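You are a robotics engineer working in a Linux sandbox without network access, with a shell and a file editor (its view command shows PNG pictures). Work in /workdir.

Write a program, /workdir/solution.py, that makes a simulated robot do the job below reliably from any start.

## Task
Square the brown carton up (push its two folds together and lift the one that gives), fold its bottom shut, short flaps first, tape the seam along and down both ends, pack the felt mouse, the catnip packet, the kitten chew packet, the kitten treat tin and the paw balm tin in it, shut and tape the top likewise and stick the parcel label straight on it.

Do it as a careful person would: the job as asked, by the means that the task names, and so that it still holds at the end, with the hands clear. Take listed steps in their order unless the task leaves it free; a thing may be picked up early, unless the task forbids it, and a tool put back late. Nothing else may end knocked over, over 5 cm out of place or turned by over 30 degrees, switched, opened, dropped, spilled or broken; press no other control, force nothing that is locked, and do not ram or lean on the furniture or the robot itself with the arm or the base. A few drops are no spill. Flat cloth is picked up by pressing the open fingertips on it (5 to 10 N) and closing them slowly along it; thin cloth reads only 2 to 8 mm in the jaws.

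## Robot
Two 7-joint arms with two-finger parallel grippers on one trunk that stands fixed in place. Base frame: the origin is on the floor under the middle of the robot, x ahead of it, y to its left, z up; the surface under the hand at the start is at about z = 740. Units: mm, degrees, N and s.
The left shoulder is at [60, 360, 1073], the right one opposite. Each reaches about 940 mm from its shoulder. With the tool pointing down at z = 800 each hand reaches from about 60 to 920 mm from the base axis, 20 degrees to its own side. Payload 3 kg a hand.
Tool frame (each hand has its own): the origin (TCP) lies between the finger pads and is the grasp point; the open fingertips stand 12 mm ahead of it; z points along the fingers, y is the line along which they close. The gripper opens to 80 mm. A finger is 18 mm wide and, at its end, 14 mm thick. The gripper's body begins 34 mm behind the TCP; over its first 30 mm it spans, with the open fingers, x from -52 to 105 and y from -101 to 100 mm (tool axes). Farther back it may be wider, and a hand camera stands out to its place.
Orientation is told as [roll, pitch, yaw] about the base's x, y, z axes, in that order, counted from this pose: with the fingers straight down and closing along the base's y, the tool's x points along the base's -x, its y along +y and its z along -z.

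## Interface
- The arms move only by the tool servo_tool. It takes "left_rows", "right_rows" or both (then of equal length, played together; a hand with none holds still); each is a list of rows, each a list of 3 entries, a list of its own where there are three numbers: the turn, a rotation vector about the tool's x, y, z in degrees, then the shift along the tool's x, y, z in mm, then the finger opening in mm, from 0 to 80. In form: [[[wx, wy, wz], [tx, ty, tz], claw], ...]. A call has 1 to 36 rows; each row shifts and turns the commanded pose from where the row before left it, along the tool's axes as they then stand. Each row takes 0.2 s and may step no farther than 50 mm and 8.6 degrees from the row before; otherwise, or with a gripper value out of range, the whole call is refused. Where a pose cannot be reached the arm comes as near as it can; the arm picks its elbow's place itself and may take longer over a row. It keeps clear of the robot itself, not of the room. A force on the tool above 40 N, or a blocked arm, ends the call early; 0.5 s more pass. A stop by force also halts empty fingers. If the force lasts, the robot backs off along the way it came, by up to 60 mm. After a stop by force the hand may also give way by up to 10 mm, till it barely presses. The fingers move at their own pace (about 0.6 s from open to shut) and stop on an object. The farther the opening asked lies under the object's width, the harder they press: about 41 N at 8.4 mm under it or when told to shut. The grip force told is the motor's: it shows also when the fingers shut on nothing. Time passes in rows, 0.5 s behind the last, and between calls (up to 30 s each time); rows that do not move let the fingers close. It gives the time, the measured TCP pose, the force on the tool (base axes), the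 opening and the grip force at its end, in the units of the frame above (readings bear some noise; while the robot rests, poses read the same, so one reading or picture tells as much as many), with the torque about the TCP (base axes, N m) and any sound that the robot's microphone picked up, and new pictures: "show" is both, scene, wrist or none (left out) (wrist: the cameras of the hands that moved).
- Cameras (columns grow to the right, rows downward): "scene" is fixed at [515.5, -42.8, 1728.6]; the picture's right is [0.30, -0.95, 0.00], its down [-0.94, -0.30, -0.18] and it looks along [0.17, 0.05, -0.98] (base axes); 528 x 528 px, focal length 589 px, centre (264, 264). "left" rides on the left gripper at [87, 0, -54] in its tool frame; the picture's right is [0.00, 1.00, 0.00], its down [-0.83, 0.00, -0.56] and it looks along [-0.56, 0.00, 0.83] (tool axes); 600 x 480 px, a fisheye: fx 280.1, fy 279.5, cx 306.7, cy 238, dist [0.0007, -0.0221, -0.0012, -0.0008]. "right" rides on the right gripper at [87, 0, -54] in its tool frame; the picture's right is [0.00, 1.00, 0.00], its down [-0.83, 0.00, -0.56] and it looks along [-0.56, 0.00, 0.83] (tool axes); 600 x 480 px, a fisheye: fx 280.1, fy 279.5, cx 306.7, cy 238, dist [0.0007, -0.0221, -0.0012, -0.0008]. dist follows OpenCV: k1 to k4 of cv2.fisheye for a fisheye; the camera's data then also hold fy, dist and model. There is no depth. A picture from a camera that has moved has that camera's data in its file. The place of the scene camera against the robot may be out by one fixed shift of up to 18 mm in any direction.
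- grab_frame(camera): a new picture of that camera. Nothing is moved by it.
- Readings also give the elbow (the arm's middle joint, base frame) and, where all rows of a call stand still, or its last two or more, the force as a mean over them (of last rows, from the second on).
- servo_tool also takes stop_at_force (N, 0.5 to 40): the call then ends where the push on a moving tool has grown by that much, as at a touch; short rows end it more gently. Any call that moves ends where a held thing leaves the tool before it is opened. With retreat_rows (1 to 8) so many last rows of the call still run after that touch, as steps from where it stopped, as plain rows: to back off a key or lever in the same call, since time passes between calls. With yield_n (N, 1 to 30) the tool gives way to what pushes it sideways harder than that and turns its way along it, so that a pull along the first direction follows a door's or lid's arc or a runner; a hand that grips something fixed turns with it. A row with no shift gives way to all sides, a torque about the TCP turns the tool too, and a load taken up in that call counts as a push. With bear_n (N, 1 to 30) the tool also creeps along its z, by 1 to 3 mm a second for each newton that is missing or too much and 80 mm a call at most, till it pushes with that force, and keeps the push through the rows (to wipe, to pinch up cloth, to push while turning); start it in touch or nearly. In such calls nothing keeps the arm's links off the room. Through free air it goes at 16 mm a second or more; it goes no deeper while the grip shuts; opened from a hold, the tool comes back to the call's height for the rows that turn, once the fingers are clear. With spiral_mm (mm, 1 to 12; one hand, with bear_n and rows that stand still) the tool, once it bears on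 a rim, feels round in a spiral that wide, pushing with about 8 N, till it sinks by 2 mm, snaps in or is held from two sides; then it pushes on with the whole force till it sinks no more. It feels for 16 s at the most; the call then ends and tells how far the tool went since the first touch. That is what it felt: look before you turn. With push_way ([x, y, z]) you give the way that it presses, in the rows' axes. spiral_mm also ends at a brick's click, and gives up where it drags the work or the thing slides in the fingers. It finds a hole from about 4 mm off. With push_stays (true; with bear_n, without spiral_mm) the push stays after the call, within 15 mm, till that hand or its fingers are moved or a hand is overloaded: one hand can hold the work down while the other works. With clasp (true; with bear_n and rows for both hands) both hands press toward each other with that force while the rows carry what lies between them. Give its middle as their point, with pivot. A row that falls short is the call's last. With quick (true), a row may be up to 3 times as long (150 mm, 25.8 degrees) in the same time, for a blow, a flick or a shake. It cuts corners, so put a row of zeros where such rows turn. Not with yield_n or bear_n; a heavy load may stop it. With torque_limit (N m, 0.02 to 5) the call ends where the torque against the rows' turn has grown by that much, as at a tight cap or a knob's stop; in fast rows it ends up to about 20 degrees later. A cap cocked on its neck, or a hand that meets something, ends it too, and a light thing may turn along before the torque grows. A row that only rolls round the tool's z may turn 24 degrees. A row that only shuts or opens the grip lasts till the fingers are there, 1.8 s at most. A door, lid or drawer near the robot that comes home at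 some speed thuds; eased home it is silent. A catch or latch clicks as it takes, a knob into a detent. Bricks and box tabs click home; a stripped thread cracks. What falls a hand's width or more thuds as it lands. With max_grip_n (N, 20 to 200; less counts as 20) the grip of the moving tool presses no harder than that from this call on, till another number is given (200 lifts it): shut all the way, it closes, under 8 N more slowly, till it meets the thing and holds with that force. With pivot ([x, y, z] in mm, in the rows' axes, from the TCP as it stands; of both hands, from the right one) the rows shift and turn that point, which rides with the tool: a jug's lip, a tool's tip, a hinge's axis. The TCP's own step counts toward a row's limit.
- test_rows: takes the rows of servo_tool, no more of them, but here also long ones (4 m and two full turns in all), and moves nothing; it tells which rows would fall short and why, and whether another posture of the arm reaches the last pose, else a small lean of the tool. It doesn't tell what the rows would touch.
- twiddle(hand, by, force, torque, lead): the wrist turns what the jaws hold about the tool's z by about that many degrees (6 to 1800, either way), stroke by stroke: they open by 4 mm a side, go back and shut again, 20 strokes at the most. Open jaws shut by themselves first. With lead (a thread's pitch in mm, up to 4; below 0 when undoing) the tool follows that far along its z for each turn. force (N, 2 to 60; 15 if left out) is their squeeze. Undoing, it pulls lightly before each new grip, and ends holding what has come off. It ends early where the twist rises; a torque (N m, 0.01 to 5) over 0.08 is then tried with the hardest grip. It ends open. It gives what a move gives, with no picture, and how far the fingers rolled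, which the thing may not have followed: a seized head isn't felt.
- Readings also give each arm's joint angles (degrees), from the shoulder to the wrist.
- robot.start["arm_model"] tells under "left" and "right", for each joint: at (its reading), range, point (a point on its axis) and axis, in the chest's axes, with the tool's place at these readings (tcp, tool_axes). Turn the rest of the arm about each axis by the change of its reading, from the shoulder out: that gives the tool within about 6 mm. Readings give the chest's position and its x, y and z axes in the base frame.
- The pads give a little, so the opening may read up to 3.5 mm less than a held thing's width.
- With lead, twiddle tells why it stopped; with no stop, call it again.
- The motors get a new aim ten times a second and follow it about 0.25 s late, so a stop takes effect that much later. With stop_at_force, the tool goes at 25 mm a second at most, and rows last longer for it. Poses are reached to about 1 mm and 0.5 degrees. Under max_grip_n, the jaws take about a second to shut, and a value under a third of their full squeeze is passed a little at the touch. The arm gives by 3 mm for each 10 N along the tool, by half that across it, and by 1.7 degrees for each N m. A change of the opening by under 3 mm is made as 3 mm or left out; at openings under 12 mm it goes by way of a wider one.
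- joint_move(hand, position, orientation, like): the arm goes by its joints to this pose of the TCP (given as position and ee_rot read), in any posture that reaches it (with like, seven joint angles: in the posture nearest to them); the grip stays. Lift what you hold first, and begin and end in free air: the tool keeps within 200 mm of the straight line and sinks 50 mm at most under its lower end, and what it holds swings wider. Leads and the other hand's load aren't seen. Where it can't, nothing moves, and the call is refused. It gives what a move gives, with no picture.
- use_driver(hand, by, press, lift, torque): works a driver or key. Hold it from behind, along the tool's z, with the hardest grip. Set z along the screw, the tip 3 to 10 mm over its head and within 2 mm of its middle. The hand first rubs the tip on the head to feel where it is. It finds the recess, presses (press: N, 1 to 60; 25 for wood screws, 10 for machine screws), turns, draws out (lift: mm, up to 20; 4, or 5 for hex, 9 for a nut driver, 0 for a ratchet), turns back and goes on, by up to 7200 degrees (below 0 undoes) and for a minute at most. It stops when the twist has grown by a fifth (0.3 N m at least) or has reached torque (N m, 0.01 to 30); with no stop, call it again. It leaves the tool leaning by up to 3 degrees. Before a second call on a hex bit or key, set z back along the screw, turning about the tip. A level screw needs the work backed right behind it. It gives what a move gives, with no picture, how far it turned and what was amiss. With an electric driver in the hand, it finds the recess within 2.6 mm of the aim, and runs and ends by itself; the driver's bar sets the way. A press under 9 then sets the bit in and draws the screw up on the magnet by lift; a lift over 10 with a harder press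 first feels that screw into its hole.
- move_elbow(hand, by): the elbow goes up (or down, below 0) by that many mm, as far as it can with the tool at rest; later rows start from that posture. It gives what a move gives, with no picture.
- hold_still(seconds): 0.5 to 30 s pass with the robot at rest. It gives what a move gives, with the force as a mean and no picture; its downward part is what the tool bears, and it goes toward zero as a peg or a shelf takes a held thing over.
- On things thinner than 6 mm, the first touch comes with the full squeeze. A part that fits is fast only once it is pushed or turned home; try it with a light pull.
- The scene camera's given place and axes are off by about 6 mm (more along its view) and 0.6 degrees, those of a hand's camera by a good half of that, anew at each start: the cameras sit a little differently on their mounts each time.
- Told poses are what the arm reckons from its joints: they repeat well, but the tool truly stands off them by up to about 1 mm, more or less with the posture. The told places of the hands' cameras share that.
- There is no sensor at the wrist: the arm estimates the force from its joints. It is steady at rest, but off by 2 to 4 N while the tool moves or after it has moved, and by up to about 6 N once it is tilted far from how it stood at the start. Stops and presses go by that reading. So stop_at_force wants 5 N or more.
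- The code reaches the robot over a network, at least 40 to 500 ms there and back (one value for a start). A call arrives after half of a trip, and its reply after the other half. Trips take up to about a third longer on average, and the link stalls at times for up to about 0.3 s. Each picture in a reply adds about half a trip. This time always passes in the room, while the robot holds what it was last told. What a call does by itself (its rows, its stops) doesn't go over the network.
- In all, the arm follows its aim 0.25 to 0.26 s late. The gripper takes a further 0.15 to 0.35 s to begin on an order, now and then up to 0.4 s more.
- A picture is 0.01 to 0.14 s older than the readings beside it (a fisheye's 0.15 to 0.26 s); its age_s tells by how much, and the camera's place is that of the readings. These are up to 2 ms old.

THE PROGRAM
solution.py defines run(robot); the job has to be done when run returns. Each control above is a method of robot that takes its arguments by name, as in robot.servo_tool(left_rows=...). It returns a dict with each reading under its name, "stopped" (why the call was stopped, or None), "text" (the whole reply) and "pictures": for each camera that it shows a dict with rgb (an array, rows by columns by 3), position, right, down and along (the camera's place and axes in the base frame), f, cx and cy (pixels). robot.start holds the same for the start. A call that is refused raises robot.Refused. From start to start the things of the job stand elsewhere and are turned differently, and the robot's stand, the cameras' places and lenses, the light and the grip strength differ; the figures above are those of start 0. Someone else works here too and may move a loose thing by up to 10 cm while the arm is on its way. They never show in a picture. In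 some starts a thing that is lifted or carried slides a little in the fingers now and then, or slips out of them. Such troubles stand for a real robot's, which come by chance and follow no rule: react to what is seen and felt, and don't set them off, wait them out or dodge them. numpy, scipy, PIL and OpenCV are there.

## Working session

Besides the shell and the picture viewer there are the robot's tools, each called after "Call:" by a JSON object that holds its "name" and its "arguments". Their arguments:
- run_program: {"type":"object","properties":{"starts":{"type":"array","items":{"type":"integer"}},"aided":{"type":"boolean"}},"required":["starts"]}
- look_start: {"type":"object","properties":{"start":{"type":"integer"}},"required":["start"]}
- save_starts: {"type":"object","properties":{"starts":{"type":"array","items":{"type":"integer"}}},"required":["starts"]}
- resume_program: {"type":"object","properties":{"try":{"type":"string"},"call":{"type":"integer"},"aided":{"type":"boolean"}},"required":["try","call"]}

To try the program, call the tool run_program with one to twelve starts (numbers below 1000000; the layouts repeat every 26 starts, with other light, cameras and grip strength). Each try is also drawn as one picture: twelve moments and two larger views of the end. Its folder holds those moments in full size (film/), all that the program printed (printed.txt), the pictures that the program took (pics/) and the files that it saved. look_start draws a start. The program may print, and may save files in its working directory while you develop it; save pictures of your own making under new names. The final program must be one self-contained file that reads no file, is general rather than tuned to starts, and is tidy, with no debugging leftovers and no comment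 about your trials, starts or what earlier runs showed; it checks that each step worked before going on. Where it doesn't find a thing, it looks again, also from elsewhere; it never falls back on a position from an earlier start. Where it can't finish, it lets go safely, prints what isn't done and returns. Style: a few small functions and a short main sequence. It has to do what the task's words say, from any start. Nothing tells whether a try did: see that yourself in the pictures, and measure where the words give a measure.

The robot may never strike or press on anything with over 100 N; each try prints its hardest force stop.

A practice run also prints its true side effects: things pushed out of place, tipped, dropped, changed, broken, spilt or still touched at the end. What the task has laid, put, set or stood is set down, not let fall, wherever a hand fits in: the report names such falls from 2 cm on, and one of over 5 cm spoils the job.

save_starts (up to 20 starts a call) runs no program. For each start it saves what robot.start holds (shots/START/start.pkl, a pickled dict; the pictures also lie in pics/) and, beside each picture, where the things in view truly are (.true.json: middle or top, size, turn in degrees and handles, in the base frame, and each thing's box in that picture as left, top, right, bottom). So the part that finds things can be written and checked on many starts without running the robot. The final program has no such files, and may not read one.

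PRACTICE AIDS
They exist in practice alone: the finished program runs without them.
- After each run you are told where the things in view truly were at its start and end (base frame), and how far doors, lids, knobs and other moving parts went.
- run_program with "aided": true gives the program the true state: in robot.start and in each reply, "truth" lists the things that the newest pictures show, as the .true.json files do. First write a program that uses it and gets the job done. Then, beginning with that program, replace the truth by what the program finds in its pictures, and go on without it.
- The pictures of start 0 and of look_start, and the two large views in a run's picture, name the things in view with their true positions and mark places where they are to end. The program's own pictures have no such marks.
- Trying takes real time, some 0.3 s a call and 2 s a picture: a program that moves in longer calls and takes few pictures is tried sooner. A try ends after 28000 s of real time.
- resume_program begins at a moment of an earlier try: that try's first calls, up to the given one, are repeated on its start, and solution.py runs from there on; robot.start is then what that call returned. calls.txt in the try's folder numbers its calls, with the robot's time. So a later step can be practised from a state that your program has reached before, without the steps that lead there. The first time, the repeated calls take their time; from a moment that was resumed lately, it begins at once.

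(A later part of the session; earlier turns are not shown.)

Call:
{"name": "run_program", "arguments": {"starts": [42,29,43,44,45,46,47,48], "aided": true}}

```text
start 42: the program ran to its end; ended at 169 s after 61 calls; force stops 0; side effects: none; picture: runs/077_start42/film.png
truly, at the start (base frame, mm): brown carton middle [721.0, -45.0, 742.0], turned -85.0 degrees; felt mouse middle [711.0, 123.0, 762.0], turned 0.0 degrees; brown carton inside top [681.0, -49.0, 828.0], turned -85.0 degrees; catnip packet middle [886.0, 263.0, 766.0], turned -88.0 degrees; kitten chew packet middle [802.0, 265.0, 767.0], turned -93.0 degrees; kitten treat tin middle [886.0, 143.0, 771.0], turned -90.0 degrees; paw balm tin middle [806.0, 165.0, 764.0], turned -90.0 degrees; parcel label middle [633.0, 247.0, 825.0], turned -90.0 degrees; label feeder middle [659.0, 247.0, 787.0], turned -90.0 degrees; brown carton back bottom flap middle [648.0, -222.0, 752.0], turned to 0.0 degrees (shut 90.0, open 0.0); brown carton right bottom flap middle [654.0, -247.0, 745.0], turned to -0.0 degrees (shut 90.0, open 0.0); brown carton front bottom flap middle [632.0, -53.0, 742.0], turned to 0.0 degrees (shut 90.0, open 0.0); brown carton left bottom flap middle [634.0, -28.0, 749.0], turned to 0.0 degrees (shut 90.0, open 0.0); brown carton back wall middle [736.0, -214.0, 752.0], turned to 178.0 degrees (shut 90.0, open 0.0); brown carton right wall middle [739.0, -239.0, 745.0], turned to 2.0 degrees (shut 90.0, open 0.0); brown carton left wall middle [718.0, -20.0, 749.0], turned to 2.0 degrees (shut 90.0, open 0.0)
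truly, at the end (base frame, mm): brown carton middle [721.0, -45.0, 742.0], turned -85.0 degrees; felt mouse middle [711.0, 123.0, 762.0], turned 0.0 degrees; brown carton inside top [681.0, -49.0, 828.0], turned -85.0 degrees; catnip packet middle [886.0, 263.0, 766.0], turned -88.0 degrees; kitten chew packet middle [802.0, 265.0, 767.0], turned -93.0 degrees; kitten treat tin middle [886.0, 143.0, 771.0], turned -90.0 degrees; paw balm tin middle [806.0, 165.0, 764.0], turned -90.0 degrees; parcel label middle [633.0, 247.0, 825.0], turned -90.0 degrees; label feeder middle [659.0, 247.0, 787.0], turned -90.0 degrees; blue tape gun middle [723.0, -435.0, 779.0], turned -6.0 degrees; tea towel middle [500.0, 652.0, 882.0], its own corners [[333.0, 765.0, 880.0], [335.0, 761.0, 882.0], [342.0, 762.0, 883.0], [346.0, 762.0, 886.0]], 27% lying open; tape gun board middle [728.0, -435.0, 745.0], turned -98.0 degrees; brown carton right bottom flap middle [654.0, -247.0, 745.0], turned to -0.0 degrees (shut 90.0, open 0.0); brown carton back bottom flap middle [648.0, -222.0, 752.0], turned to 0.0 degrees (shut 90.0, open 0.0); brown carton right wall middle [739.0, -239.0, 745.0], turned to 2.0 degrees (shut 90.0, open 0.0); brown carton back wall middle [736.0, -214.0, 752.0], turned to 178.0 degrees (shut 90.0, open 0.0)
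truly, parts that move: brown carton back bottom flap turns from 90 (shut) to 0 (open) degrees: 0 at the start, 0 to 0 on the way, 0 at the end; brown carton right bottom flap turns from 90 (shut) to 0 (open) degrees: -0 at the start, -0 to -0 on the way, -0 at the end; brown carton front bottom flap turns from 90 (shut) to 0 (open) degrees: 0 at the start, 0 to 0 on the way, 0 at the end; brown carton left bottom flap turns from 90 (shut) to 0 (open) degrees: 0 at the start, 0 to 0 on the way, 0 at the end; brown carton back wall turns from 90 (shut) to 0 (open) degrees: 178 at the start, 178 to 178 on the way, 178 at the end; brown carton right wall turns from 90 (shut) to 0 (open) degrees: 2 at the start, 2 to 2 on the way, 2 at the end; brown carton left wall turns from 90 (shut) to 0 (open) degrees: 2 at the start, 2 to 2 on the way, 2 at the end; brown carton back top flap turns from 90 (shut) to 0 (open) degrees: 0 at the start, 0 to 0 on the way, 0 at the end
FAILED #14 t=37 a pose was out of reach | move:147 < go:152 < draw_aside:565 < reach_folds:577 < square_up:621
FAILED #27 t=76 a pose was out of reach | move:147 < go:152 < draw_aside:565 < reach_folds:577 < square_up:621
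FAILED #40 t=115 a pose was out of reach | move:147 < go:152 < draw_aside:565 < reach_folds:577 < square_up:621
FAILED #53 t=156 a pose was out of reach | move:147 < go:152 < draw_aside:565 < reach_folds:577 < square_up:621
Not done: square the carton up, stand it bottom up, shut and tape its bottom, lay it over, stand it upright, pack the felt mouse, pack the catnip packet, pack the kitten chew packet, pack the kitten treat tin, pack the paw balm tin, shut and tape its top, stick the label on.

start 29: the program ran to its end; ended at 692 s after 366 calls; force stops 0; side effects: none; picture: runs/077_start29/film.png
truly, at the start (base frame, mm): brown carton middle [673.0, -16.0, 742.0], turned -83.0 degrees; felt mouse middle [661.0, 173.0, 762.0], turned 0.0 degrees; brown carton inside top [634.0, -21.0, 828.0], turned -83.0 degrees; catnip packet middle [836.0, 313.0, 766.0], turned -88.0 degrees; kitten chew packet middle [752.0, 315.0, 767.0], turned -93.0 degrees; kitten treat tin middle [836.0, 193.0, 771.0], turned -90.0 degrees; paw balm tin middle [756.0, 215.0, 764.0], turned -90.0 degrees; parcel label middle [583.0, 297.0, 825.0], turned -90.0 degrees; label feeder middle [609.0, 297.0, 787.0], turned -90.0 degrees; brown carton back bottom flap middle [606.0, -196.0, 752.0], turned to 0.0 degrees (shut 90.0, open 0.0); brown carton right bottom flap middle [613.0, -220.0, 745.0], turned to -0.0 degrees (shut 90.0, open 0.0); brown carton back wall middle [694.0, -185.0, 752.0], turned to 178.0 degrees (shut 90.0, open 0.0); brown carton front bottom flap middle [585.0, -27.0, 742.0], turned to 0.0 degrees (shut 90.0, open 0.0); blue tape gun middle [669.0, -387.0, 779.0], turned 9.0 degrees; brown carton left bottom flap middle [585.0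, -2.0, 749.0], turned to 0.0 degrees (shut 90.0, open 0.0); goods board middle [700.0, 255.0, 745.0], turned -90.0 degrees
truly, at the end (base frame, mm): brown carton middle [557.0, -199.0, 787.0], turned 159.0 degrees; felt mouse middle [660.0, -140.0, 760.0], turned -106.0 degrees; kitten treat tin middle [564.0, 12.0, 761.0], turned -77.0 degrees; paw balm tin middle [756.0, 215.0, 764.0], turned -90.0 degrees; parcel label middle [583.0, 297.0, 825.0], turned -90.0 degrees; brown carton front top flap middle [557.0, -199.0, 876.0], turned to 0.9 degrees (shut 90.0, open 0.0); label feeder middle [609.0, 297.0, 787.0], turned -90.0 degrees; brown carton left top flap middle [690.0, -157.0, 872.0], turned to -0.0 degrees (shut 90.0, open 0.0); blue tape gun middle [666.0, -385.0, 779.0], turned 11.0 degrees; tape gun board middle [673.0, -385.0, 745.0], turned -83.0 degrees; goods board middle [700.0, 255.0, 745.0], turned -90.0 degrees; brown carton left wall middle [690.0, -157.0, 787.0], turned to 87.8 degrees (shut 90.0, open 0.0); brown carton right top flap middle [480.0, -77.0, 872.0], turned to -0.9 degrees (shut 90.0, open 0.0); tea towel middle [450.0, 702.0, 882.0], its own corners [[283.0, 815.0, 880.0], [285.0, 811.0, 882.0], [292.0, 812.0, 883.0], [296.0, 812.0, 886.0]], 27% lying open; brown carton left bottom flap middle [649.0, -143.0, 746.0], turned to 89.8 degrees (shut 90.0, open 0.0); brown carton back top flap middle [621.0, -17.0, 872.0], turned to -26.5 degrees (shut 90.0, open 0.0)
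truly, parts that move: brown carton back bottom flap turns from 90 (shut) to 0 (open) degrees: 0 at the start, -35.4 to 90.3 on the way, 90.1 at the end; brown carton right bottom flap turns from 90 (shut) to 0 (open) degrees: -0 at the start, -0 to 90.9 on the way, 89.8 at the end; brown carton back wall turns from 90 (shut) to 0 (open) degrees: 178 at the start, 55.5 to 178 on the way, 92.2 at the end; brown carton front bottom flap turns from 90 (shut) to 0 (open) degrees: 0 at the start, -1.5 to 90.3 on the way, 90.1 at the end; brown carton left bottom flap turns from 90 (shut) to 0 (open) degrees: 0 at the start, 0 to 90.8 on the way, 89.8 at the end; brown carton back top flap turns from 90 (shut) to 0 (open) degrees: 0 at the start, -35 to 7.9 on the way, -26.5 at the end; brown carton right wall turns from 90 (shut) to 0 (open) degrees: 2 at the start, 2 to 124.5 on the way, 87.8 at the end; brown carton right top flap turns from 90 (shut) to 0 (open) degrees: -0 at the start, -0.9 to -0 on the way, -0.9 at the end
FAILED #285 t=565 stopped in row 9 (left hand): the held thing left the tool; the commanded pose is now the  | move:147 < go:152 < travel:162 < put_in:1063 < pack:1112
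FAILED #310 t=604 the kitten treat tin is not well in the fingers | pick:1047 < pack:1111
FAILED #334 t=640 the kitten treat tin is not well in the fingers | pick:1047 < pack:1111
FAILED #358 t=679 the kitten treat tin is not well in the fingers | pick:1047 < pack:1111
Not done: pack the kitten treat tin, pack the paw balm tin, shut and tape its top, stick the label on.

start 43: the program ran to its end; ended at 852 s after 450 calls; force stops 0; side effects: none; picture: runs/077_start43/film.png
truly, at the start (base frame, mm): brown carton middle [705.0, -65.0, 742.0], turned -100.0 degrees; felt mouse middle [711.0, 123.0, 762.0], turned 0.0 degrees; brown carton inside top [666.0, -58.0, 828.0], turned -100.0 degrees; catnip packet middle [886.0, 263.0, 766.0], turned -88.0 degrees; kitten chew packet middle [802.0, 265.0, 767.0], turned -93.0 degrees; kitten treat tin middle [886.0, 143.0, 771.0], turned -90.0 degrees; paw balm tin middle [806.0, 165.0, 764.0], turned -90.0 degrees; parcel label middle [633.0, 247.0, 825.0], turned -90.0 degrees; label feeder middle [659.0, 247.0, 787.0], turned -90.0 degrees; goods board middle [750.0, 205.0, 745.0], turned -90.0 degrees; brown carton back bottom flap middle [587.0, -216.0, 752.0], turned to 0.0 degrees (shut 90.0, open 0.0); brown carton front bottom flap middle [617.0, -49.0, 742.0], turned to 0.0 degrees (shut 90.0, open 0.0); brown carton right bottom flap middle [586.0, -242.0, 745.0], turned to -0.0 degrees (shut 90.0, open 0.0); brown carton left bottom flap middle [626.0, -25.0, 749.0], turned to 0.0 degrees (shut 90.0, open 0.0); brown carton back wall middle [674.0, -232.0, 752.0], turned to 178.0 degrees (shut 90.0, open 0.0); brown carton right wall middle [670.0, -257.0, 745.0], turned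 to 2.0 degrees (shut 90.0, open 0.0)
truly, at the end (base frame, mm): brown carton middle [557.0, -202.0, 787.0], turned 160.0 degrees; parcel label middle [567.0, -159.0, 835.0], turned -110.0 degrees; label feeder middle [659.0, 247.0, 787.0], turned -90.0 degrees; brown carton front top flap middle [572.0, -162.0, 833.0], turned to 90.2 degrees (shut 90.0, open 0.0); blue tape gun middle [707.0, -481.0, 779.0], turned 9.0 degrees; brown carton left top flap middle [647.0, -145.0, 829.0], turned to 89.9 degrees (shut 90.0, open 0.0); tea towel middle [500.0, 652.0, 882.0], its own corners [[333.0, 765.0, 880.0], [335.0, 761.0, 882.0], [342.0, 762.0, 883.0], [346.0, 762.0, 886.0]], 27% lying open; tape gun board middle [714.0, -479.0, 745.0], turned -84.0 degrees; brown carton left wall middle [689.0, -158.0, 787.0], turned to 87.7 degrees (shut 90.0, open 0.0); brown carton right top flap middle [520.0, -95.0, 829.0], turned to 89.9 degrees (shut 90.0, open 0.0); brown carton back top flap middle [596.0, -78.0, 833.0], turned to 90.2 degrees (shut 90.0, open 0.0); goods board middle [750.0, 205.0, 745.0], turned -90.0 degrees; ironing board middle [400.0, 650.0, 439.0], turned 0.0 degrees; brown carton right wall middle [479.0, -81.0, 787.0], turned to 87.7 degrees (shut 90.0, open 0.0)
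truly, parts that move: brown carton back bottom flap turns from 90 (shut) to 0 (open) degrees: 0 at the start, -35.2 to 90.2 on the way, 90 at the end; brown carton front bottom flap turns from 90 (shut) to 0 (open) degrees: 0 at the start, -1.5 to 90.3 on the way, 90 at the end; brown carton right bottom flap turns from 90 (shut) to 0 (open) degrees: -0 at the start, -0 to 91.1 on the way, 89.7 at the end; brown carton left bottom flap turns from 90 (shut) to 0 (open) degrees: 0 at the start, 0 to 91.1 on the way, 89.7 at the end; brown carton back wall turns from 90 (shut) to 0 (open) degrees: 178 at the start, 55.2 to 178 on the way, 92.3 at the end; brown carton right wall turns from 90 (shut) to 0 (open) degrees: 2 at the start, 2 to 124.8 on the way, 87.7 at the end; brown carton right top flap turns from 90 (shut) to 0 (open) degrees: -0 at the start, -1.5 to 91.5 on the way, 89.9 at the end; brown carton back top flap turns from 90 (shut) to 0 (open) degrees: 0 at the start, -34.9 to 90.3 on the way, 90.2 at the end
peek labelled [ 583.6 -119.4  -20.    -2.2] (array([ -2. , -42.9,   0.7]), np.float64(0.0), 0) l F[-0.5 -2.3 -0.3] w14.3 r F[1.3 0.2 3. ] w44.0
The parcel is done.

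start 44: the program ran to its end; ended at 677 s after 363 calls; force stops 0; side effects: none; picture: runs/077_start44/film.png
truly, at the start (base frame, mm): brown carton middle [647.0, -37.0, 742.0], turned -98.0 degrees; felt mouse middle [661.0, 173.0, 762.0], turned 0.0 degrees; brown carton inside top [608.0, -32.0, 828.0], turned -98.0 degrees; catnip packet middle [836.0, 313.0, 766.0], turned -88.0 degrees; kitten chew packet middle [752.0, 315.0, 767.0], turned -93.0 degrees; kitten treat tin middle [836.0, 193.0, 771.0], turned -90.0 degrees; paw balm tin middle [756.0, 215.0, 764.0], turned -90.0 degrees; parcel label middle [583.0, 297.0, 825.0], turned -90.0 degrees; tea towel middle [450.0, 702.0, 882.0], its own corners [[283.0, 815.0, 880.0], [285.0, 811.0, 882.0], [292.0, 812.0, 883.0], [296.0, 812.0, 886.0]], 27% lying open; ironing board middle [350.0, 700.0, 439.0], turned 0.0 degrees; brown carton back wall middle [623.0, -205.0, 752.0], turned to 178.0 degrees (shut 90.0, open 0.0); brown carton back bottom flap middle [535.0, -193.0, 752.0], turned to 0.0 degrees (shut 90.0, open 0.0); brown carton right wall middle [619.0, -230.0, 745.0], turned to 2.0 degrees (shut 90.0, open 0.0); brown carton right bottom flap middle [535.0, -218.0, 745.0], turned to -0.0 degrees (shut 90.0, open 0.0); brown carton front bottom flap middle [559.0, -25.0, 742.0], turned to 0.0 degrees (shut 90.0, open 0.0); brown carton left wall middle [650.0, -12.0, 749.0], turned to 2.0 degrees (shut 90.0, open 0.0)
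truly, at the end (base frame, mm): brown carton middle [559.0, -202.0, 787.0], turned 159.0 degrees; kitten chew packet middle [580.0, -157.0, 762.0], turned -111.0 degrees; kitten treat tin middle [528.0, -45.0, 768.0], turned -71.0 degrees; paw balm tin middle [756.0, 215.0, 764.0], turned -90.0 degrees; parcel label middle [583.0, 297.0, 825.0], turned -90.0 degrees; brown carton front top flap middle [559.0, -203.0, 876.0], turned to -1.5 degrees (shut 90.0, open 0.0); label feeder middle [609.0, 297.0, 787.0], turned -90.0 degrees; brown carton left top flap middle [692.0, -161.0, 872.0], turned to -0.6 degrees (shut 90.0, open 0.0); blue tape gun middle [764.0, -453.0, 779.0], turned 0.0 degrees; goods board middle [700.0, 255.0, 745.0], turned -90.0 degrees; brown carton left wall middle [692.0, -161.0, 787.0], turned to 87.7 degrees (shut 90.0, open 0.0); brown carton right top flap middle [482.0, -79.0, 872.0], turned to -1.5 degrees (shut 90.0, open 0.0); tape gun board middle [771.0, -449.0, 745.0], turned -92.0 degrees; tea towel middle [450.0, 702.0, 882.0], its own corners [[283.0, 815.0, 880.0], [285.0, 811.0, 882.0], [292.0, 812.0, 883.0], [296.0, 812.0, 886.0]], 27% lying open; brown carton left bottom flap middle [651.0, -146.0, 745.0], turned to 89.8 degrees (shut 90.0, open 0.0); brown carton back top flap middle [624.0, -18.0, 871.0], turned to -29.6 degrees (shut 90.0, open 0.0)
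truly, parts that move: brown carton back wall turns from 90 (shut) to 0 (open) degrees: 178 at the start, 55.1 to 178 on the way, 92.3 at the end; brown carton back bottom flap turns from 90 (shut) to 0 (open) degrees: 0 at the start, -34.8 to 90.3 on the way, 90.1 at the end; brown carton right wall turns from 90 (shut) to 0 (open) degrees: 2 at the start, 2 to 124.9 on the way, 87.7 at the end; brown carton right bottom flap turns from 90 (shut) to 0 (open) degrees: -0 at the start, -0 to 92.1 on the way, 89.8 at the end; brown carton front bottom flap turns from 90 (shut) to 0 (open) degrees: 0 at the start, -1.5 to 90.2 on the way, 90.1 at the end; brown carton left wall turns from 90 (shut) to 0 (open) degrees: 2 at the start, 2 to 124.9 on the way, 87.7 at the end; brown carton right top flap turns from 90 (shut) to 0 (open) degrees: -0 at the start, -1.5 to 0.2 on the way, -1.5 at the end; brown carton back top flap turns from 90 (shut) to 0 (open) degrees: 0 at the start, -34.9 to 5 on the way, -29.6 at the end
FAILED #274 t=546 stopped in row 7 (left hand): the held thing left the tool; the commanded pose is now the  | move:147 < go:152 < travel:162 < put_in:1063 < pack:1112
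FAILED #317 t=617 the kitten treat tin is not in the carton | pack:1118
FAILED #336 t=642 the kitten treat tin cannot be found | find:422 < see:1033 < pick:1040 < pack:1111
FAILED #355 t=666 the kitten treat tin cannot be found | find:422 < see:1033 < pick:1040 < pack:1111
Not done: pack the kitten treat tin, pack the paw balm tin, shut and tape its top, stick the label on.

start 45: the program ran to its end; ended at 913 s after 443 calls; force stops 0; side effects: none; picture: runs/077_start45/film.png
truly, at the start (base frame, mm): brown carton middle [632.0, -19.0, 742.0], turned -83.0 degrees; felt mouse middle [661.0, 173.0, 762.0], turned 0.0 degrees; brown carton inside top [593.0, -23.0, 828.0], turned -83.0 degrees; catnip packet middle [836.0, 313.0, 766.0], turned -88.0 degrees; kitten chew packet middle [752.0, 315.0, 767.0], turned -93.0 degrees; kitten treat tin middle [836.0, 193.0, 771.0], turned -90.0 degrees; paw balm tin middle [756.0, 215.0, 764.0], turned -90.0 degrees; parcel label middle [583.0, 297.0, 825.0], turned -90.0 degrees; label feeder middle [609.0, 297.0, 787.0], turned -90.0 degrees; brown carton back bottom flap middle [564.0, -198.0, 752.0], turned to 0.0 degrees (shut 90.0, open 0.0); brown carton back wall middle [653.0, -187.0, 752.0], turned to 178.0 degrees (shut 90.0, open 0.0); brown carton right bottom flap middle [571.0, -222.0, 745.0], turned to -0.0 degrees (shut 90.0, open 0.0); brown carton right wall middle [656.0, -212.0, 745.0], turned to 2.0 degrees (shut 90.0, open 0.0); goods board middle [700.0, 255.0, 745.0], turned -90.0 degrees; brown carton back top flap middle [741.0, -177.0, 752.0], turned to 0.0 degrees (shut 90.0, open 0.0); brown carton right top flap middle [740.0, -202.0, 745.0], turned to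 -0.0 degrees (shut 90.0, open 0.0)
truly, at the end (base frame, mm): brown carton middle [562.0, -192.0, 787.0], turned 162.0 degrees; parcel label middle [573.0, -149.0, 835.0], turned -107.0 degrees; label feeder middle [609.0, 297.0, 787.0], turned -90.0 degrees; brown carton front top flap middle [575.0, -151.0, 833.0], turned to 90.1 degrees (shut 90.0, open 0.0); blue tape gun middle [732.0, -451.0, 779.0], turned -6.0 degrees; brown carton left top flap middle [650.0, -131.0, 829.0], turned to 89.9 degrees (shut 90.0, open 0.0); tape gun board middle [737.0, -453.0, 745.0], turned -98.0 degrees; goods board middle [700.0, 255.0, 745.0], turned -90.0 degrees; brown carton left wall middle [692.0, -142.0, 787.0], turned to 87.7 degrees (shut 90.0, open 0.0); brown carton right top flap middle [520.0, -86.0, 829.0], turned to 89.9 degrees (shut 90.0, open 0.0); brown carton back top flap middle [595.0, -66.0, 833.0], turned to 90.1 degrees (shut 90.0, open 0.0); tea towel middle [450.0, 702.0, 882.0], its own corners [[283.0, 815.0, 880.0], [285.0, 811.0, 882.0], [292.0, 812.0, 883.0], [296.0, 812.0, 886.0]], 27% lying open
truly, parts that move: brown carton back bottom flap turns from 90 (shut) to 0 (open) degrees: 0 at the start, -35.2 to 90.3 on the way, 90 at the end; brown carton back wall turns from 90 (shut) to 0 (open) degrees: 178 at the start, 55.7 to 178 on the way, 92.3 at the end; brown carton right bottom flap turns from 90 (shut) to 0 (open) degrees: -0 at the start, -0 to 91.4 on the way, 89.7 at the end; brown carton right wall turns from 90 (shut) to 0 (open) degrees: 2 at the start, 2 to 124.3 on the way, 87.7 at the end; brown carton back top flap turns from 90 (shut) to 0 (open) degrees: 0 at the start, -35.6 to 90.2 on the way, 90.1 at the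 end; brown carton right top flap turns from 90 (shut) to 0 (open) degrees: -0 at the start, -1.6 to 91.5 on the way, 89.9 at the end; brown carton left top flap turns from 90 (shut) to 0 (open) degrees: 0 at the start, -1.5 to 91.6 on the way, 89.9 at the end; brown carton left wall turns from 90 (shut) to 0 (open) degrees: 2 at the start, 2 to 124.3 on the way, 87.7 at the end
peek labelled [ 585.1 -108.3  -18.    -2.6] (array([  1.1, -42.4,   0.7]), np.float64(1.0), 0) l F[ 0.1 -0.5  0.8] w13.4 r F[-2.6  0.2 -0.5] w44.0
The parcel is done.

start 46: the program ran to its end; ended at 724 s after 413 calls; force stops 0; side effects: none; picture: runs/077_start46/film.png
truly, at the start (base frame, mm): brown carton middle [668.0, -23.0, 742.0], turned -90.0 degrees; felt mouse middle [661.0, 173.0, 762.0], turned 0.0 degrees; brown carton inside top [629.0, -22.0, 828.0], turned -90.0 degrees; catnip packet middle [836.0, 313.0, 766.0], turned -88.0 degrees; kitten chew packet middle [752.0, 315.0, 767.0], turned -93.0 degrees; kitten treat tin middle [836.0, 193.0, 771.0], turned -90.0 degrees; paw balm tin middle [756.0, 215.0, 764.0], turned -90.0 degrees; parcel label middle [583.0, 297.0, 825.0], turned -90.0 degrees; brown carton back bottom flap middle [578.0, -192.0, 752.0], turned to 0.0 degrees (shut 90.0, open 0.0); brown carton back wall middle [667.0, -193.0, 752.0], turned to 178.0 degrees (shut 90.0, open 0.0); brown carton front bottom flap middle [579.0, -22.0, 742.0], turned to 0.0 degrees (shut 90.0, open 0.0); brown carton left bottom flap middle [583.0, 3.0, 749.0], turned to 0.0 degrees (shut 90.0, open 0.0); label feeder middle [609.0, 297.0, 787.0], turned -90.0 degrees; brown carton left wall middle [668.0, 2.0, 749.0], turned to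 2.0 degrees (shut 90.0, open 0.0); brown carton back top flap middle [756.0, -193.0, 752.0], turned to 0.0 degrees (shut 90.0, open 0.0); brown carton front top flap middle [757.0, -23.0, 742.0], turned to 0.0 degrees (shut 90.0, open 0.0)
truly, at the end (base frame, mm): brown carton middle [558.0, -205.0, 787.0], turned 159.0 degrees; felt mouse middle [662.0, -168.0, 759.0], turned -116.0 degrees; catnip packet middle [499.0, -121.0, 763.0], turned -110.0 degrees; kitten chew packet middle [575.0, -158.0, 761.0], turned -110.0 degrees; kitten treat tin middle [522.0, -57.0, 768.0], turned 28.0 degrees; paw balm tin middle [756.0, 215.0, 764.0], turned -90.0 degrees; parcel label middle [583.0, 297.0, 825.0], turned -90.0 degrees; brown carton front top flap middle [558.0, -206.0, 876.0], turned to -1.5 degrees (shut 90.0, open 0.0); label feeder middle [609.0, 297.0, 787.0], turned -90.0 degrees; brown carton left top flap middle [691.0, -164.0, 872.0], turned to -0.4 degrees (shut 90.0, open 0.0); blue tape gun middle [679.0, -393.0, 779.0], turned 9.0 degrees; tape gun board middle [687.0, -392.0, 745.0], turned -84.0 degrees; goods board middle [700.0, 255.0, 745.0], turned -90.0 degrees; brown carton left wall middle [691.0, -163.0, 787.0], turned to 87.7 degrees (shut 90.0, open 0.0); brown carton right top flap middle [482.0, -83.0, 872.0], turned to -0.7 degrees (shut 90.0, open 0.0); brown carton front bottom flap middle [574.0, -165.0, 742.0], turned to 90.1 degrees (shut 90.0, open 0.0)
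truly, parts that move: brown carton back bottom flap turns from 90 (shut) to 0 (open) degrees: 0 at the start, -35.5 to 90.3 on the way, 90.1 at the end; brown carton back wall turns from 90 (shut) to 0 (open) degrees: 178 at the start, 55.3 to 178 on the way, 92.3 at the end; brown carton front bottom flap turns from 90 (shut) to 0 (open) degrees: 0 at the start, -1.5 to 90.3 on the way, 90.1 at the end; brown carton left bottom flap turns from 90 (shut) to 0 (open) degrees: 0 at the start, 0 to 91.1 on the way, 89.8 at the end; brown carton left wall turns from 90 (shut) to 0 (open) degrees: 2 at the start, 2 to 124.7 on the way, 87.7 at the end; brown carton back top flap turns from 90 (shut) to 0 (open) degrees: 0 at the start, -35.4 to 1.2 on the way, -28.2 at the end; brown carton front top flap turns from 90 (shut) to 0 (open) degrees: 0 at the start, -1.5 to 1.9 on the way, -1.5 at the end; brown carton right wall turns from 90 (shut) to 0 (open) degrees: 2 at the start, 2 to 124.7 on the way, 87.7 at the end
FAILED #205 t=410 stopped in row 4 (left hand): the held thing left the tool; the commanded pose is now the  | move:147 < go:152 < travel:162 < put_in:1063 < pack:1112
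FAILED #285 t=540 the kitten chew packet is not well in the fingers | pick:1047 < pack:1111
FAILED #348 t=644 the kitten treat tin is not in the carton | pack:1118
FAILED #367 t=669 the kitten treat tin cannot be found | find:422 < see:1033 < pick:1040 < pack:1111
FAILED #386 t=692 the kitten treat tin cannot be found | find:422 < see:1033 < pick:1040 < pack:1111
FAILED #405 t=715 the kitten treat tin cannot be found | find:422 < see:1033 < pick:1040 < pack:1111
Not done: pack the kitten treat tin, pack the paw balm tin, shut and tape its top, stick the label on.

start 47: the program ran to its end; ended at 655 s after 351 calls; force stops 0; side effects: none; picture: runs/077_start47/film.png
truly, at the start (base frame, mm): brown carton middle [655.0, -10.0, 742.0], turned -113.0 degrees; felt mouse middle [667.0, 175.0, 762.0], turned 0.0 degrees; brown carton inside top [618.0, 5.0, 828.0], turned -113.0 degrees; catnip packet middle [842.0, 315.0, 766.0], turned -88.0 degrees; kitten chew packet middle [758.0, 317.0, 767.0], turned -93.0 degrees; kitten treat tin middle [842.0, 195.0, 771.0], turned -90.0 degrees; paw balm tin middle [762.0, 217.0, 764.0], turned -90.0 degrees; parcel label middle [589.0, 299.0, 825.0], turned -90.0 degrees; label feeder middle [615.0, 299.0, 787.0], turned -90.0 degrees; brown carton back wall middle [590.0, -167.0, 752.0], turned to 178.0 degrees (shut 90.0, open 0.0); brown carton back bottom flap middle [508.0, -133.0, 752.0], turned to 0.0 degrees (shut 90.0, open 0.0); brown carton right wall middle [580.0, -190.0, 745.0], turned to 2.0 degrees (shut 90.0, open 0.0); brown carton back top flap middle [672.0, -201.0, 752.0], turned to 0.0 degrees (shut 90.0, open 0.0); brown carton right bottom flap middle [502.0,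 -157.0, 745.0], turned to -0.0 degrees (shut 90.0, open 0.0); brown carton right top flap middle [658.0, -222.0, 745.0], turned to -0.0 degrees (shut 90.0, open 0.0); brown carton left wall middle [664.0, 13.0, 749.0], turned to 2.0 degrees (shut 90.0, open 0.0)
truly, at the end (base frame, mm): brown carton middle [565.0, -202.0, 787.0], turned 162.0 degrees; felt mouse middle [660.0, -132.0, 760.0], turned -85.0 degrees; brown carton inside top [592.0, -119.0, 748.0], turned 162.0 degrees; kitten chew packet middle [584.0, -156.0, 762.0], turned -107.0 degrees; kitten treat tin middle [522.0, -52.0, 768.0], turned 30.0 degrees; paw balm tin middle [762.0, 217.0, 764.0], turned -90.0 degrees; parcel label middle [589.0, 299.0, 825.0], turned -90.0 degrees; brown carton front top flap middle [565.0, -203.0, 876.0], turned to -1.5 degrees (shut 90.0, open 0.0); label feeder middle [615.0, 299.0, 787.0], turned -90.0 degrees; brown carton left top flap middle [696.0, -153.0, 872.0], turned to -1.1 degrees (shut 90.0, open 0.0); blue tape gun middle [669.0, -429.0, 779.0], turned -5.0 degrees; tape gun board middle [678.0, -432.0, 745.0], turned -98.0 degrees; goods board middle [706.0, 257.0, 745.0], turned -90.0 degrees; brown carton right top flap middle [482.0, -84.0, 872.0], turned to -1.2 degrees (shut 90.0, open 0.0); brown carton left wall middle [695.0, -153.0, 787.0], turned to 87.7 degrees (shut 90.0, open 0.0); brown carton front bottom flap middle [579.0, -161.0, 742.0], turned to 90.1 degrees (shut 90.0, open 0.0)
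truly, parts that move: brown carton back wall turns from 90 (shut) to 0 (open) degrees: 178 at the start, 55.6 to 178 on the way, 92.3 at the end; brown carton back bottom flap turns from 90 (shut) to 0 (open) degrees: 0 at the start, -35.2 to 90.3 on the way, 90.1 at the end; brown carton right wall turns from 90 (shut) to 0 (open) degrees: 2 at the start, 2 to 124.4 on the way, 87.7 at the end; brown carton back top flap turns from 90 (shut) to 0 (open) degrees: 0 at the start, -34.9 to 1.5 on the way, -29.4 at the end; brown carton right bottom flap turns from 90 (shut) to 0 (open) degrees: -0 at the start, -0 to 91.7 on the way, 89.8 at the end; brown carton right top flap turns from 90 (shut) to 0 (open) degrees: -0 at the start, -1.2 to 0.1 on the way, -1.2 at the end; brown carton left wall turns from 90 (shut) to 0 (open) degrees: 2 at the start, 2 to 124.4 on the way, 87.7 at the end; brown carton left bottom flap turns from 90 (shut) to 0 (open) degrees: 0 at the start, 0 to 91.8 on the way, 89.8 at the end
FAILED #285 t=567 the kitten treat tin is not in the carton | pack:1118
FAILED #305 t=594 the kitten treat tin cannot be found | find:422 < see:1033 < pick:1040 < pack:1111
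FAILED #324 t=619 the kitten treat tin cannot be found | find:422 < see:1033 < pick:1040 < pack:1111
FAILED #343 t=644 the kitten treat tin cannot be found | find:422 < see:1033 < pick:1040 < pack:1111
Not done: pack the kitten treat tin, pack the paw balm tin, shut and tape its top, stick the label on.

start 48: the program ran to its end; ended at 683 s after 362 calls; force stops 0; side effects: none; picture: runs/077_start48/film.png
truly, at the start (base frame, mm): brown carton middle [678.0, -39.0, 742.0], turned -86.0 degrees; felt mouse middle [711.0, 123.0, 762.0], turned 0.0 degrees; brown carton inside top [639.0, -42.0, 828.0], turned -86.0 degrees; catnip packet middle [886.0, 263.0, 766.0], turned -88.0 degrees; kitten chew packet middle [802.0, 265.0, 767.0], turned -93.0 degrees; kitten treat tin middle [886.0, 143.0, 771.0], turned -90.0 degrees; paw balm tin middle [806.0, 165.0, 764.0], turned -90.0 degrees; parcel label middle [633.0, 247.0, 825.0], turned -90.0 degrees; label feeder middle [659.0, 247.0, 787.0], turned -90.0 degrees; brown carton back wall middle [689.0, -209.0, 752.0], turned to 178.0 degrees (shut 90.0, open 0.0); brown carton back bottom flap middle [601.0, -215.0, 752.0], turned to 0.1 degrees (shut 90.0, open 0.0); brown carton back top flap middle [778.0, -203.0, 752.0], turned to 0.1 degrees (shut 90.0, open 0.0); brown carton front bottom flap middle [590.0, -45.0, 742.0], turned to 0.0 degrees (shut 90.0, open 0.0); brown carton left wall middle [677.0, -14.0, 749.0], turned to 2.0 degrees (shut 90.0, open 0.0); brown carton left bottom flap middle [592.0, -20.0, 749.0], turned to 0.1 degrees (shut 90.0, open 0.0); brown carton front top flap middle [767.0, -33.0, 742.0], turned to 0.0 degrees (shut 90.0, open 0.0)
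truly, at the end (base frame, mm): brown carton middle [561.0, -200.0, 787.0], turned 159.0 degrees; felt mouse middle [661.0, -157.0, 760.0], turned -111.0 degrees; brown carton inside top [591.0, -119.0, 748.0], turned 159.0 degrees; catnip packet middle [499.0, -112.0, 763.0], turned -107.0 degrees; kitten chew packet middle [579.0, -155.0, 762.0], turned -110.0 degrees; kitten treat tin middle [524.0, -48.0, 768.0], turned 23.0 degrees; paw balm tin middle [806.0, 165.0, 764.0], turned -90.0 degrees; parcel label middle [633.0, 247.0, 825.0], turned -90.0 degrees; brown carton front top flap middle [560.0, -201.0, 876.0], turned to -1.5 degrees (shut 90.0, open 0.0); brown carton left top flap middle [694.0, -158.0, 872.0], turned to -1.0 degrees (shut 90.0, open 0.0); label feeder middle [659.0, 247.0, 787.0], turned -90.0 degrees; blue tape gun middle [713.0, -468.0, 779.0], turned 1.0 degrees; tea towel middle [500.0, 652.0, 882.0], its own corners [[333.0, 765.0, 880.0], [335.0, 761.0, 882.0], [342.0, 762.0, 883.0], [346.0, 762.0, 886.0]], 27% lying open; tape gun board middle [718.0, -467.0, 745.0], turned -93.0 degrees; brown carton left wall middle [693.0, -157.0, 787.0], turned to 87.7 degrees (shut 90.0, open 0.0); brown carton right top flap middle [483.0, -78.0, 872.0], turned to -1.4 degrees (shut 90.0, open 0.0)
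truly, parts that move: brown carton back wall turns from 90 (shut) to 0 (open) degrees: 178 at the start, 54.9 to 178 on the way, 92.3 at the end; brown carton back bottom flap turns from 90 (shut) to 0 (open) degrees: 0.1 at the start, -35 to 90.3 on the way, 90.1 at the end; brown carton back top flap turns from 90 (shut) to 0 (open) degrees: 0.1 at the start, -34.8 to 7.4 on the way, -29.1 at the end; brown carton front bottom flap turns from 90 (shut) to 0 (open) degrees: 0 at the start, -1.5 to 90.3 on the way, 90.1 at the end; brown carton left wall turns from 90 (shut) to 0 (open) degrees: 2 at the start, 2 to 125.1 on the way, 87.7 at the end; brown carton left bottom flap turns from 90 (shut) to 0 (open) degrees: 0.1 at the start, 0.1 to 92.1 on the way, 89.8 at the end; brown carton front top flap turns from 90 (shut) to 0 (open) degrees: 0 at the start, -1.5 to 2 on the way, -1.5 at the end; brown carton right wall turns from 90 (shut) to 0 (open) degrees: 2 at the start, 2 to 125.1 on the way, 87.7 at the end
FAILED #296 t=592 the kitten treat tin is not in the carton | pack:1118
FAILED #316 t=620 the kitten treat tin cannot be found | find:422 < see:1033 < pick:1040 < pack:1111
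FAILED #335 t=645 the kitten treat tin cannot be found | find:422 < see:1033 < pick:1040 < pack:1111
FAILED #354 t=671 the kitten treat tin cannot be found | find:422 < see:1033 < pick:1040 < pack:1111
Not done: pack the kitten treat tin, pack the paw balm tin, shut and tape its top, stick the label on.
```

```bash
cd /workdir && for s in 29 44 46; do echo == $s; awk '/SEE .* felt mouse/{f=1} f' runs/077_start$s/log.txt | grep -v "choice\|SEE.* carton\|^While\|failed None" | cut -c1-210 | head -48; done
```

```text
== 29
SEE 21 #194 t=404 felt mouse [680. 175.   0.] q0.22 err [19.  2.]
SEE 22 #196 t=408 felt mouse [681. 173.   0.] q0.00 err [20.  0.]
   grip 17.2 15.7
rest 774.0 #209 t=433 l[ 574.8 -137.8  773.3] F[ 0.  -0.3  0.4] w17 q[ 29  55  19  82 -22  46 -55]
swept #214 t=442 l[ 574.8 -137.7  775.9] F[-0.4  1.   0.5] w80 q[ 29  55  19  83 -21  46 -55]
   packed felt[ 75.   6. -72.] y-106 t175
   in box felt mouse [array([ 75.8, -11.2])] [(63.98279571533203, 25.478179931640625)]
SEE 25 #223 t=453 catnip packet [836.1 313.6 -88.4] q0.31 err [0.1 0.6]
SEE 26 #225 t=458 catnip packet [837.5 312.  -88.2] q0.33 err [ 1.5 -1. ]
   grip 43.2 10.7
rest 783.7 #237 t=484 l[ 550.4 -130.3  783.4] F[ 0.   0.4 -0.6] w43 q[ 30  69  24  53 -13  85 -64]
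swept #242 t=493 l[ 574.4 -139.9  777. ] F[0.9 0.3 0.3] w80 q[ 28  55  20  82 -23  47 -56]
   packed felt[ 76.   6. -72.] y-106 t175 catnip[-79. -29. -69.] y-111 t0
   in box catnip packet [array([-76.4, -25.4])] [(88.63821411132812, 43.51747131347656)]
SEE 29 #251 t=503 kitten chew packet [752.1 316.9  86.1] q0.26 err [0.1 1.9]
SEE 30 #253 t=508 kitten chew packet [752.7 315.1  86.7] q0.30 err [0.7 0.1]
   grip 51.2 13.8
rest 779.0 #265 t=534 l[ 579.3 -148.3  781.4] F[1.  0.  0.2] w51 q[ 25  56  23  83 -17  43 -61]
   packed felt[ 76.   6. -72.] y-106 t175 catnip[-81. -29. -69.] y-111 t0 chew[  5. -39. -69.] y-111 t5
   in box kitten chew packet [array([  5.9, -15.9]), array([   0.4, -347.4]), array([ 305.7, -178.1]), array([-176.4,   98.2])] [(124.52729034423828, 53.623958587646484), (106.0, 42.0), (65.29318237304688, 24.1
SEE 33 #275 t=546 kitten treat tin [836.1 193.5 -45. ] q0.26 err [0.1 0.5]
SEE 34 #277 t=551 kitten treat tin [836.8 194.1 -58.8] q0.26 err [0.8 1.1]
   grip 49.2 17.8
   #285 NOTE heard: thud
   #285 NOTE stopped in row 9 (left hand): the held thing left the tool; the commanded pose is now the measured one
FAILED #285 t=565 stopped in row 9 (left hand): the held thing left the tool; the commanded pose is now the  | move:147 < go:152 < travel:162 < put_in:1063 < pack:1112
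end #285 t=565 l[688.8  48.9 982.5] F[0.4 1.5 1. ] w45 q[ 29  27  -1  96 -11  48  52] r[ 639.8 -480.1 1080. ] F[ 1.2  2.2 -0.5] w0 q[  -2    7  -10  108    1   65 -103]
   packed felt[ 81.   6. -72.] y-106 t175 catnip[-74. -31. -70.] y-111 t0 chew[ 11. -39. -70.] y-111 t5 treat[-62. 113. -72.] y-79 t180
   in box kitten treat tin [] []
SEE 37 #301 t=587 kitten treat tin None q0.21 err 
SEE 38 #303 t=590 kitten treat tin [568.9  22.2  86.7] q0.22 err [1.9 9.2]
SEE 39 #306 t=596 kitten treat tin [565.7  29.9 -82.8] q0.13 err [-1.3 16.9]
   grip 44.9 0.1
FAILED #310 t=604 the kitten treat tin is not well in the fingers | pick:1047 < pack:1111
end #310 t=604 l[565.2  33.  788.8] F[-0.6 -1.3  1.2] w45 q[-15  47  43 119  24  20 -84] r[ 639.7 -480.  1080.8] F[ 1.   1.5 -0.7] w14 q[  -3    7   -9  108    1   65 -102]
   packed felt[ 81.   7. -72.] y-106 t175 catnip[-75. -29. -69.] y-111 t0 chew[ 11. -38. -69.] y-111 t5
   in box kitten treat tin [] []
SEE 42 #325 t=626 kitten treat tin None q0.20 err 
SEE 43 #327 t=628 kitten treat tin [568.2  20.3  86.3] q0.22 err [3.2 8.3]
SEE 44 #330 t=633 kitten treat tin [563.8  28.5 -90. ] q0.18 err [-1.2 16.5]
   grip 44.9 0.0
FAILED #334 t=640 the kitten treat tin is not well in the fingers | pick:1047 < pack:1111
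end #334 t=640 l[562.5  31.5 789.3] F[-0.9 -1.   1.4] w45 q[-21  51  49 123  11  11 -68] r[ 639.6 -480.5 1079.5] F[ 1.2  0.7 -0.1] w14 q[  -4    7   -8  108    1   65 -102]
   packed felt[ 80.   5. -72.] y-106 t175 catnip[-76. -31. -69.] y-111 t0 chew[ 10. -40. -69.] y-111 t5
   in box kitten treat tin [] []
SEE 47 #349 t=664 kitten treat tin None q0.20 err 
SEE 48 #351 t=666 kitten treat tin [567.2  22.6 -90. ] q0.24 err [ 3.2 10.6]
SEE 49 #354 t=671 kitten treat tin [562.3  28.4 -90. ] q0.17 err [-1.7 16.4]
== 44
SEE 21 #184 t=384 felt mouse [682. 174.   0.] q0.20 err [21.  1.]
SEE 22 #186 t=387 felt mouse [682. 171.   0.] q0.00 err [21. -2.]
   grip 16.1 17.6
rest 774.0 #198 t=413 l[ 578.  -136.5  773.1] F[ 0.  -1.7 -1.4] w16 q[ 29  55  19  82 -22  47 -55]
swept #203 t=422 l[ 577.2 -136.9  775.7] F[-0.3 -1.7  0. ] w80 q[ 29  55  19  82 -21  47 -55]
   packed felt[ 78.   6. -72.] y-107 t162
   in box felt mouse [array([ 75.6, -11.2])] [(63.76937484741211, 25.157960891723633)]
SEE 25 #212 t=433 catnip packet [837.2 312.7 -88.3] q0.30 err [ 1.2 -0.3]
SEE 26 #214 t=437 catnip packet [835.8 311.9 -88. ] q0.31 err [-0.2 -1.1]
   grip 43.0 13.1
rest 783.7 #226 t=463 l[ 551.9 -128.   784.9] F[ 1.5 -2.8  1.8] w43 q[ 29  68  24  54 -12  85 -63]
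swept #231 t=476 l[ 574.6 -136.3  776.7] F[ 1.2 -2.  -0.9] w80 q[ 28  54  20  83 -22  46 -54]
   packed felt[ 77.   7. -72.] y-107 t162 catnip[-83. -27. -69.] y-109 t0
   in box catnip packet [array([-80.6, -25.8])] [(89.50515747070312, 42.338539123535156)]
SEE 29 #240 t=486 kitten chew packet [753.4 315.2  86.3] q0.24 err [1.4 0.2]
SEE 30 #242 t=491 kitten chew packet [752.5 314.6  86.6] q0.30 err [ 0.5 -0.4]
   grip 50.9 18.9
rest 779.0 #254 t=516 l[ 580.7 -147.3  780.1] F[-0.2 -3.3  0.6] w51 q[ 25  56  23  83 -17  43 -60]
   packed felt[ 78.   7. -72.] y-107 t162 catnip[-82. -30. -69.] y-109 t0 chew[  7. -37. -70.] y-109 t5
   in box kitten chew packet [array([  5.5, -12.9]), array([ 287.4, -205.4]), array([  -8.3, -351.8]), array([-172.7,   98. ]), array([ 437.3, -256.7])] [(127.36780548095703, 53.31359100341797), (103.6365585327
SEE 33 #264 t=527 kitten treat tin [836.6 192.4 -42.8] q0.24 err [ 0.6 -0.6]
SEE 34 #266 t=531 kitten treat tin [836.9 192.7 -60.4] q0.25 err [ 0.9 -0.3]
   grip 49.2 21.1
   #274 NOTE heard: thud
   #274 NOTE stopped in row 7 (left hand): the held thing left the tool; the commanded pose is now the measured one
FAILED #274 t=546 stopped in row 7 (left hand): the held thing left the tool; the commanded pose is now the  | move:147 < go:152 < travel:162 < put_in:1063 < pack:1112
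end #274 t=546 l[704.5  72.1 983. ] F[ 0.8 -1.9 -2.2] w45 q[24 27  1 96 -9 46 38] r[ 640.3 -480.2 1080.1] F[ 0.9  0.4 -0.3] w0 q[  -4    7   -8  108    1   65 -102]
   packed felt[ 80.   7. -72.] y-107 t162 catnip[-80. -30. -70.] y-109 t0 chew[  8. -36. -70.] y-109 t5
   in box kitten treat tin [] []
SEE 37 #290 t=568 kitten treat tin None q0.19 err 
SEE 38 #292 t=571 kitten treat tin [555.1 123.3  73.6] q0.27 err [5.1 6.3]
SEE 39 #295 t=576 kitten treat tin [546.  123.1 -44.8] q0.22 err [-4.   6.1]
   grip 47.3 20.5
rest 793.8 #307 t=602 l[572.1 -76.3 801.4] F[ 0.8 -5.3 -0.5] w48 q[ 40  61   2  61  -4  85 109]
swept #312 t=612 l[593.6 -83.4 777.1] F[ 1.1 -3.1 -1.2] w68 q[ 55  52 -16  86   2  48 112]
   packed felt[ 80.   6. -72.] y-108 t162 catnip[-80. -30. -69.] y-111 t0 chew[  8. -38. -70.] y-111 t4 treat[-82.  48. -64.] y-71 t180
   in box kitten treat tin [] []
FAILED #317 t=617 the kitten treat tin is not in the carton | pack:1118
end #317 t=617 l[600.4 -75.6 982.2] F[ 0.3 -2.7 -1.3] w48 q[ 56  34 -19  84  -1  67 110] r[ 640.4 -480.4 1080.2] F[ 0.8 -1.  -1.1] w14 q[  -5    8   -7  108    1   65 -103]
   packed felt[ 78.   6. -72.] y-108 t162 catnip[-82. -29. -70.] y-111 t0 chew[  6. -37. -70.] y-111 t4 treat[-83.  49. -64.] y-71 t180
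   in box kitten treat tin [] []
SEE 44 #332 t=639 kitten treat tin None q0.19 err 
SEE 45 #334 t=641 kitten treat tin None q0.00 err 
SEE 46 #336 t=642 kitten treat tin None q0.00 err 
FAILED #336 t=642 the kitten treat tin cannot be found | find:422 < see:1033 < pick:1040 < pack:1111
end #336 t=642 l[ 789.6  250.3 1060. ] F[-0.6 -3.9 -1. ] w80 q[ 2 38 10 66 -6 77 11] r[ 640.2 -480.5 1079.8] F[-0.5 -1.  -0.2] w14 q[  -6    8   -7  108    1   65 -102]
   packed felt[ 80.   8. -72.] y-108 t162 catnip[-80. -30. -69.] y-111 t0 chew[  8. -36. -70.] y-111 t4 treat[-82.  48. -64.] y-71 t180
   in box kitten treat tin [] []
== 46
SEE 21 #195 t=396 felt mouse [682. 173.   0.] q0.18 err [21.  0.]
SEE 22 #197 t=398 felt mouse [680. 173.   0.] q0.00 err [19.  0.]
   grip 15.8 18.8
   #205 NOTE heard: thud
   #205 NOTE stopped in row 4 (left hand): the held thing left the tool; the commanded pose is now the measured one
FAILED #205 t=410 stopped in row 4 (left hand): the held thing left the tool; the commanded pose is now the  | move:147 < go:152 < travel:162 < put_in:1063 < pack:1112
end #205 t=410 l[649.6  83.4 984.5] F[ 0.3  0.5 -0.8] w0 q[ 16  27  11  93  -6  68 -18] r[ 639.5 -479.6 1081.1] F[-1.5 -0.1  0.3] w0 q[  -4    7   -8  108    1   64 -102]
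   packed
   in box felt mouse [] []
SEE 25 #222 t=433 felt mouse [620.2  85.2 -56.3] q0.18 err [13.2 -9.8]
SEE 26 #224 t=436 felt mouse [612.3  87.5 -57.5] q0.00 err [ 5.3 -7.5]
   grip 15.5 18.3
rest 774.0 #237 t=460 l[ 577.6 -137.9  774.4] F[-2.1 -0.4 -0.3] w16 q[ 28  56  20  82 -23  47 -54]
swept #242 t=469 l[ 577.  -139.3  777.3] F[-3.2  1.  -0.9] w80 q[ 28  55  20  82 -22  47 -54]
   packed felt[ 89. -16. -74.] y-115 t0
   in box felt mouse [array([ 81.9, -28.9])] [(65.29318237304688, 25.93838882446289)]
SEE 29 #251 t=479 catnip packet [836.1 313.2 -88.5] q0.29 err [0.1 0.2]
SEE 30 #253 t=483 catnip packet [836.  312.2 -87.9] q0.32 err [-0.  -0.8]
   grip 43.1 12.1
rest 783.7 #265 t=510 l[ 548.9 -129.2  783.1] F[-1.3  0.3  0.5] w43 q[ 29  68  25  54 -13  84 -63]
swept #270 t=519 l[ 572.8 -138.2  776.6] F[-1.3  0.3  0. ] w80 q[ 28  55  20  83 -23  47 -54]
   packed felt[ 89. -15. -73.] y-115 t0 catnip[-81. -30. -69.] y-109 t0
   in box catnip packet [array([-81.1, -25.4])] [(91.21273040771484, 39.875083923339844)]
SEE 33 #279 t=528 kitten chew packet [752.5 315.1 -92.3] q0.25 err [0.5 0.1]
SEE 34 #281 t=533 kitten chew packet [751.4 314.6  87.1] q0.32 err [-0.6 -0.4]
   grip 45.4 0.1
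FAILED #285 t=540 the kitten chew packet is not well in the fingers | pick:1047 < pack:1111
end #285 t=540 l[751.  321.1 781. ] F[-0.9 -0.8  0.3] w45 q[-13  55  18  79  -4  58 -90] r[ 639.8 -479.7 1081.1] F[-1.5 -0.6  0.8] w14 q[  -5    7   -7  108    1   65 -102]
   packed felt[ 88. -15. -73.] y-115 t0 catnip[-82. -28. -69.] y-109 t0
   in box kitten chew packet [array([  -4.4, -348.8]), array([ 315.7, -189.6]), array([-175.8,  105.6])] [(88.09718322753906, 29.365726470947266), (73.41651916503906, 25.8580265045166), (32.0, 32.0)]
SEE 37 #300 t=563 kitten chew packet [813.6 264.4 -92.4] q0.25 err [ 0.6 -1.6]
SEE 38 #302 t=567 kitten chew packet [813.2 264.8  87.5] q0.34 err [ 0.2 -1.2]
   grip 49.1 12.2
rest 779.0 #314 t=591 l[ 578.4 -148.1  778.7] F[-2.2 -1.8 -0.4] w49 q[ 24  56  24  83 -19  42 -59]
   packed felt[ 88. -15. -73.] y-115 t0 catnip[-81. -29. -69.] y-109 t0 chew[  3. -36. -71.] y-109 t0
   in box kitten chew packet [array([  2.1, -25.5]), array([ 312.2, -193.4]), array([-174.3,  103.2]), array([ -21.4, -320.7]), array([   7.4, -367.8])] [(94.86832427978516, 51.861351013183594), (74.43038940429
SEE 41 #324 t=601 kitten treat tin [836.4 193.4 -42.8] q0.24 err [0.4 0.4]
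SEE 42 #326 t=605 kitten treat tin [838.  191.7 -44.9] q0.26 err [ 2.  -1.3]
   grip 49.4 19.8
rest 793.8 #338 t=630 l[571.7 -77.5 793.6] F[-1.7  2.2 -1.6] w49 q[ 41  62   0  60  -3  85 110]
swept #343 t=640 l[593.7 -86.1 776.9] F[-0.6  1.6  0.6] w68 q[ 55  53 -16  85   3  49 113]
   packed felt[ 88. -16. -73.] y-116 t0 catnip[-81. -31. -69.] y-110 t0 chew[  3. -38. -71.] y-110 t0 treat[-83.  37. -64.] y28 t0
   in box kitten treat tin [] [(12.727922439575195, 12.727920532226562)]
FAILED #348 t=644 the kitten treat tin is not in the carton | pack:1118
end #348 t=644 l[599.9 -77.1 983. ] F[-0.8  1.4 -0.2] w47 q[ 57  35 -19  84   0  68 111] r[ 640.1 -479.9 1080.1] F[ 0.2 -0.3 -0.4] w14 q[  -6    7   -6  108    1   65 -102]
   packed felt[ 87. -16. -73.] y-116 t0 catnip[-82. -32. -69.] y-110 t0 chew[  3. -39. -71.] y-110 t0 treat[-84.  36. -64.] y28 t0
   in box kitten treat tin [] [(11.31370735168457, 11.31370735168457)]
SEE 47 #363 t=666 kitten treat tin None q0.18 err 
```

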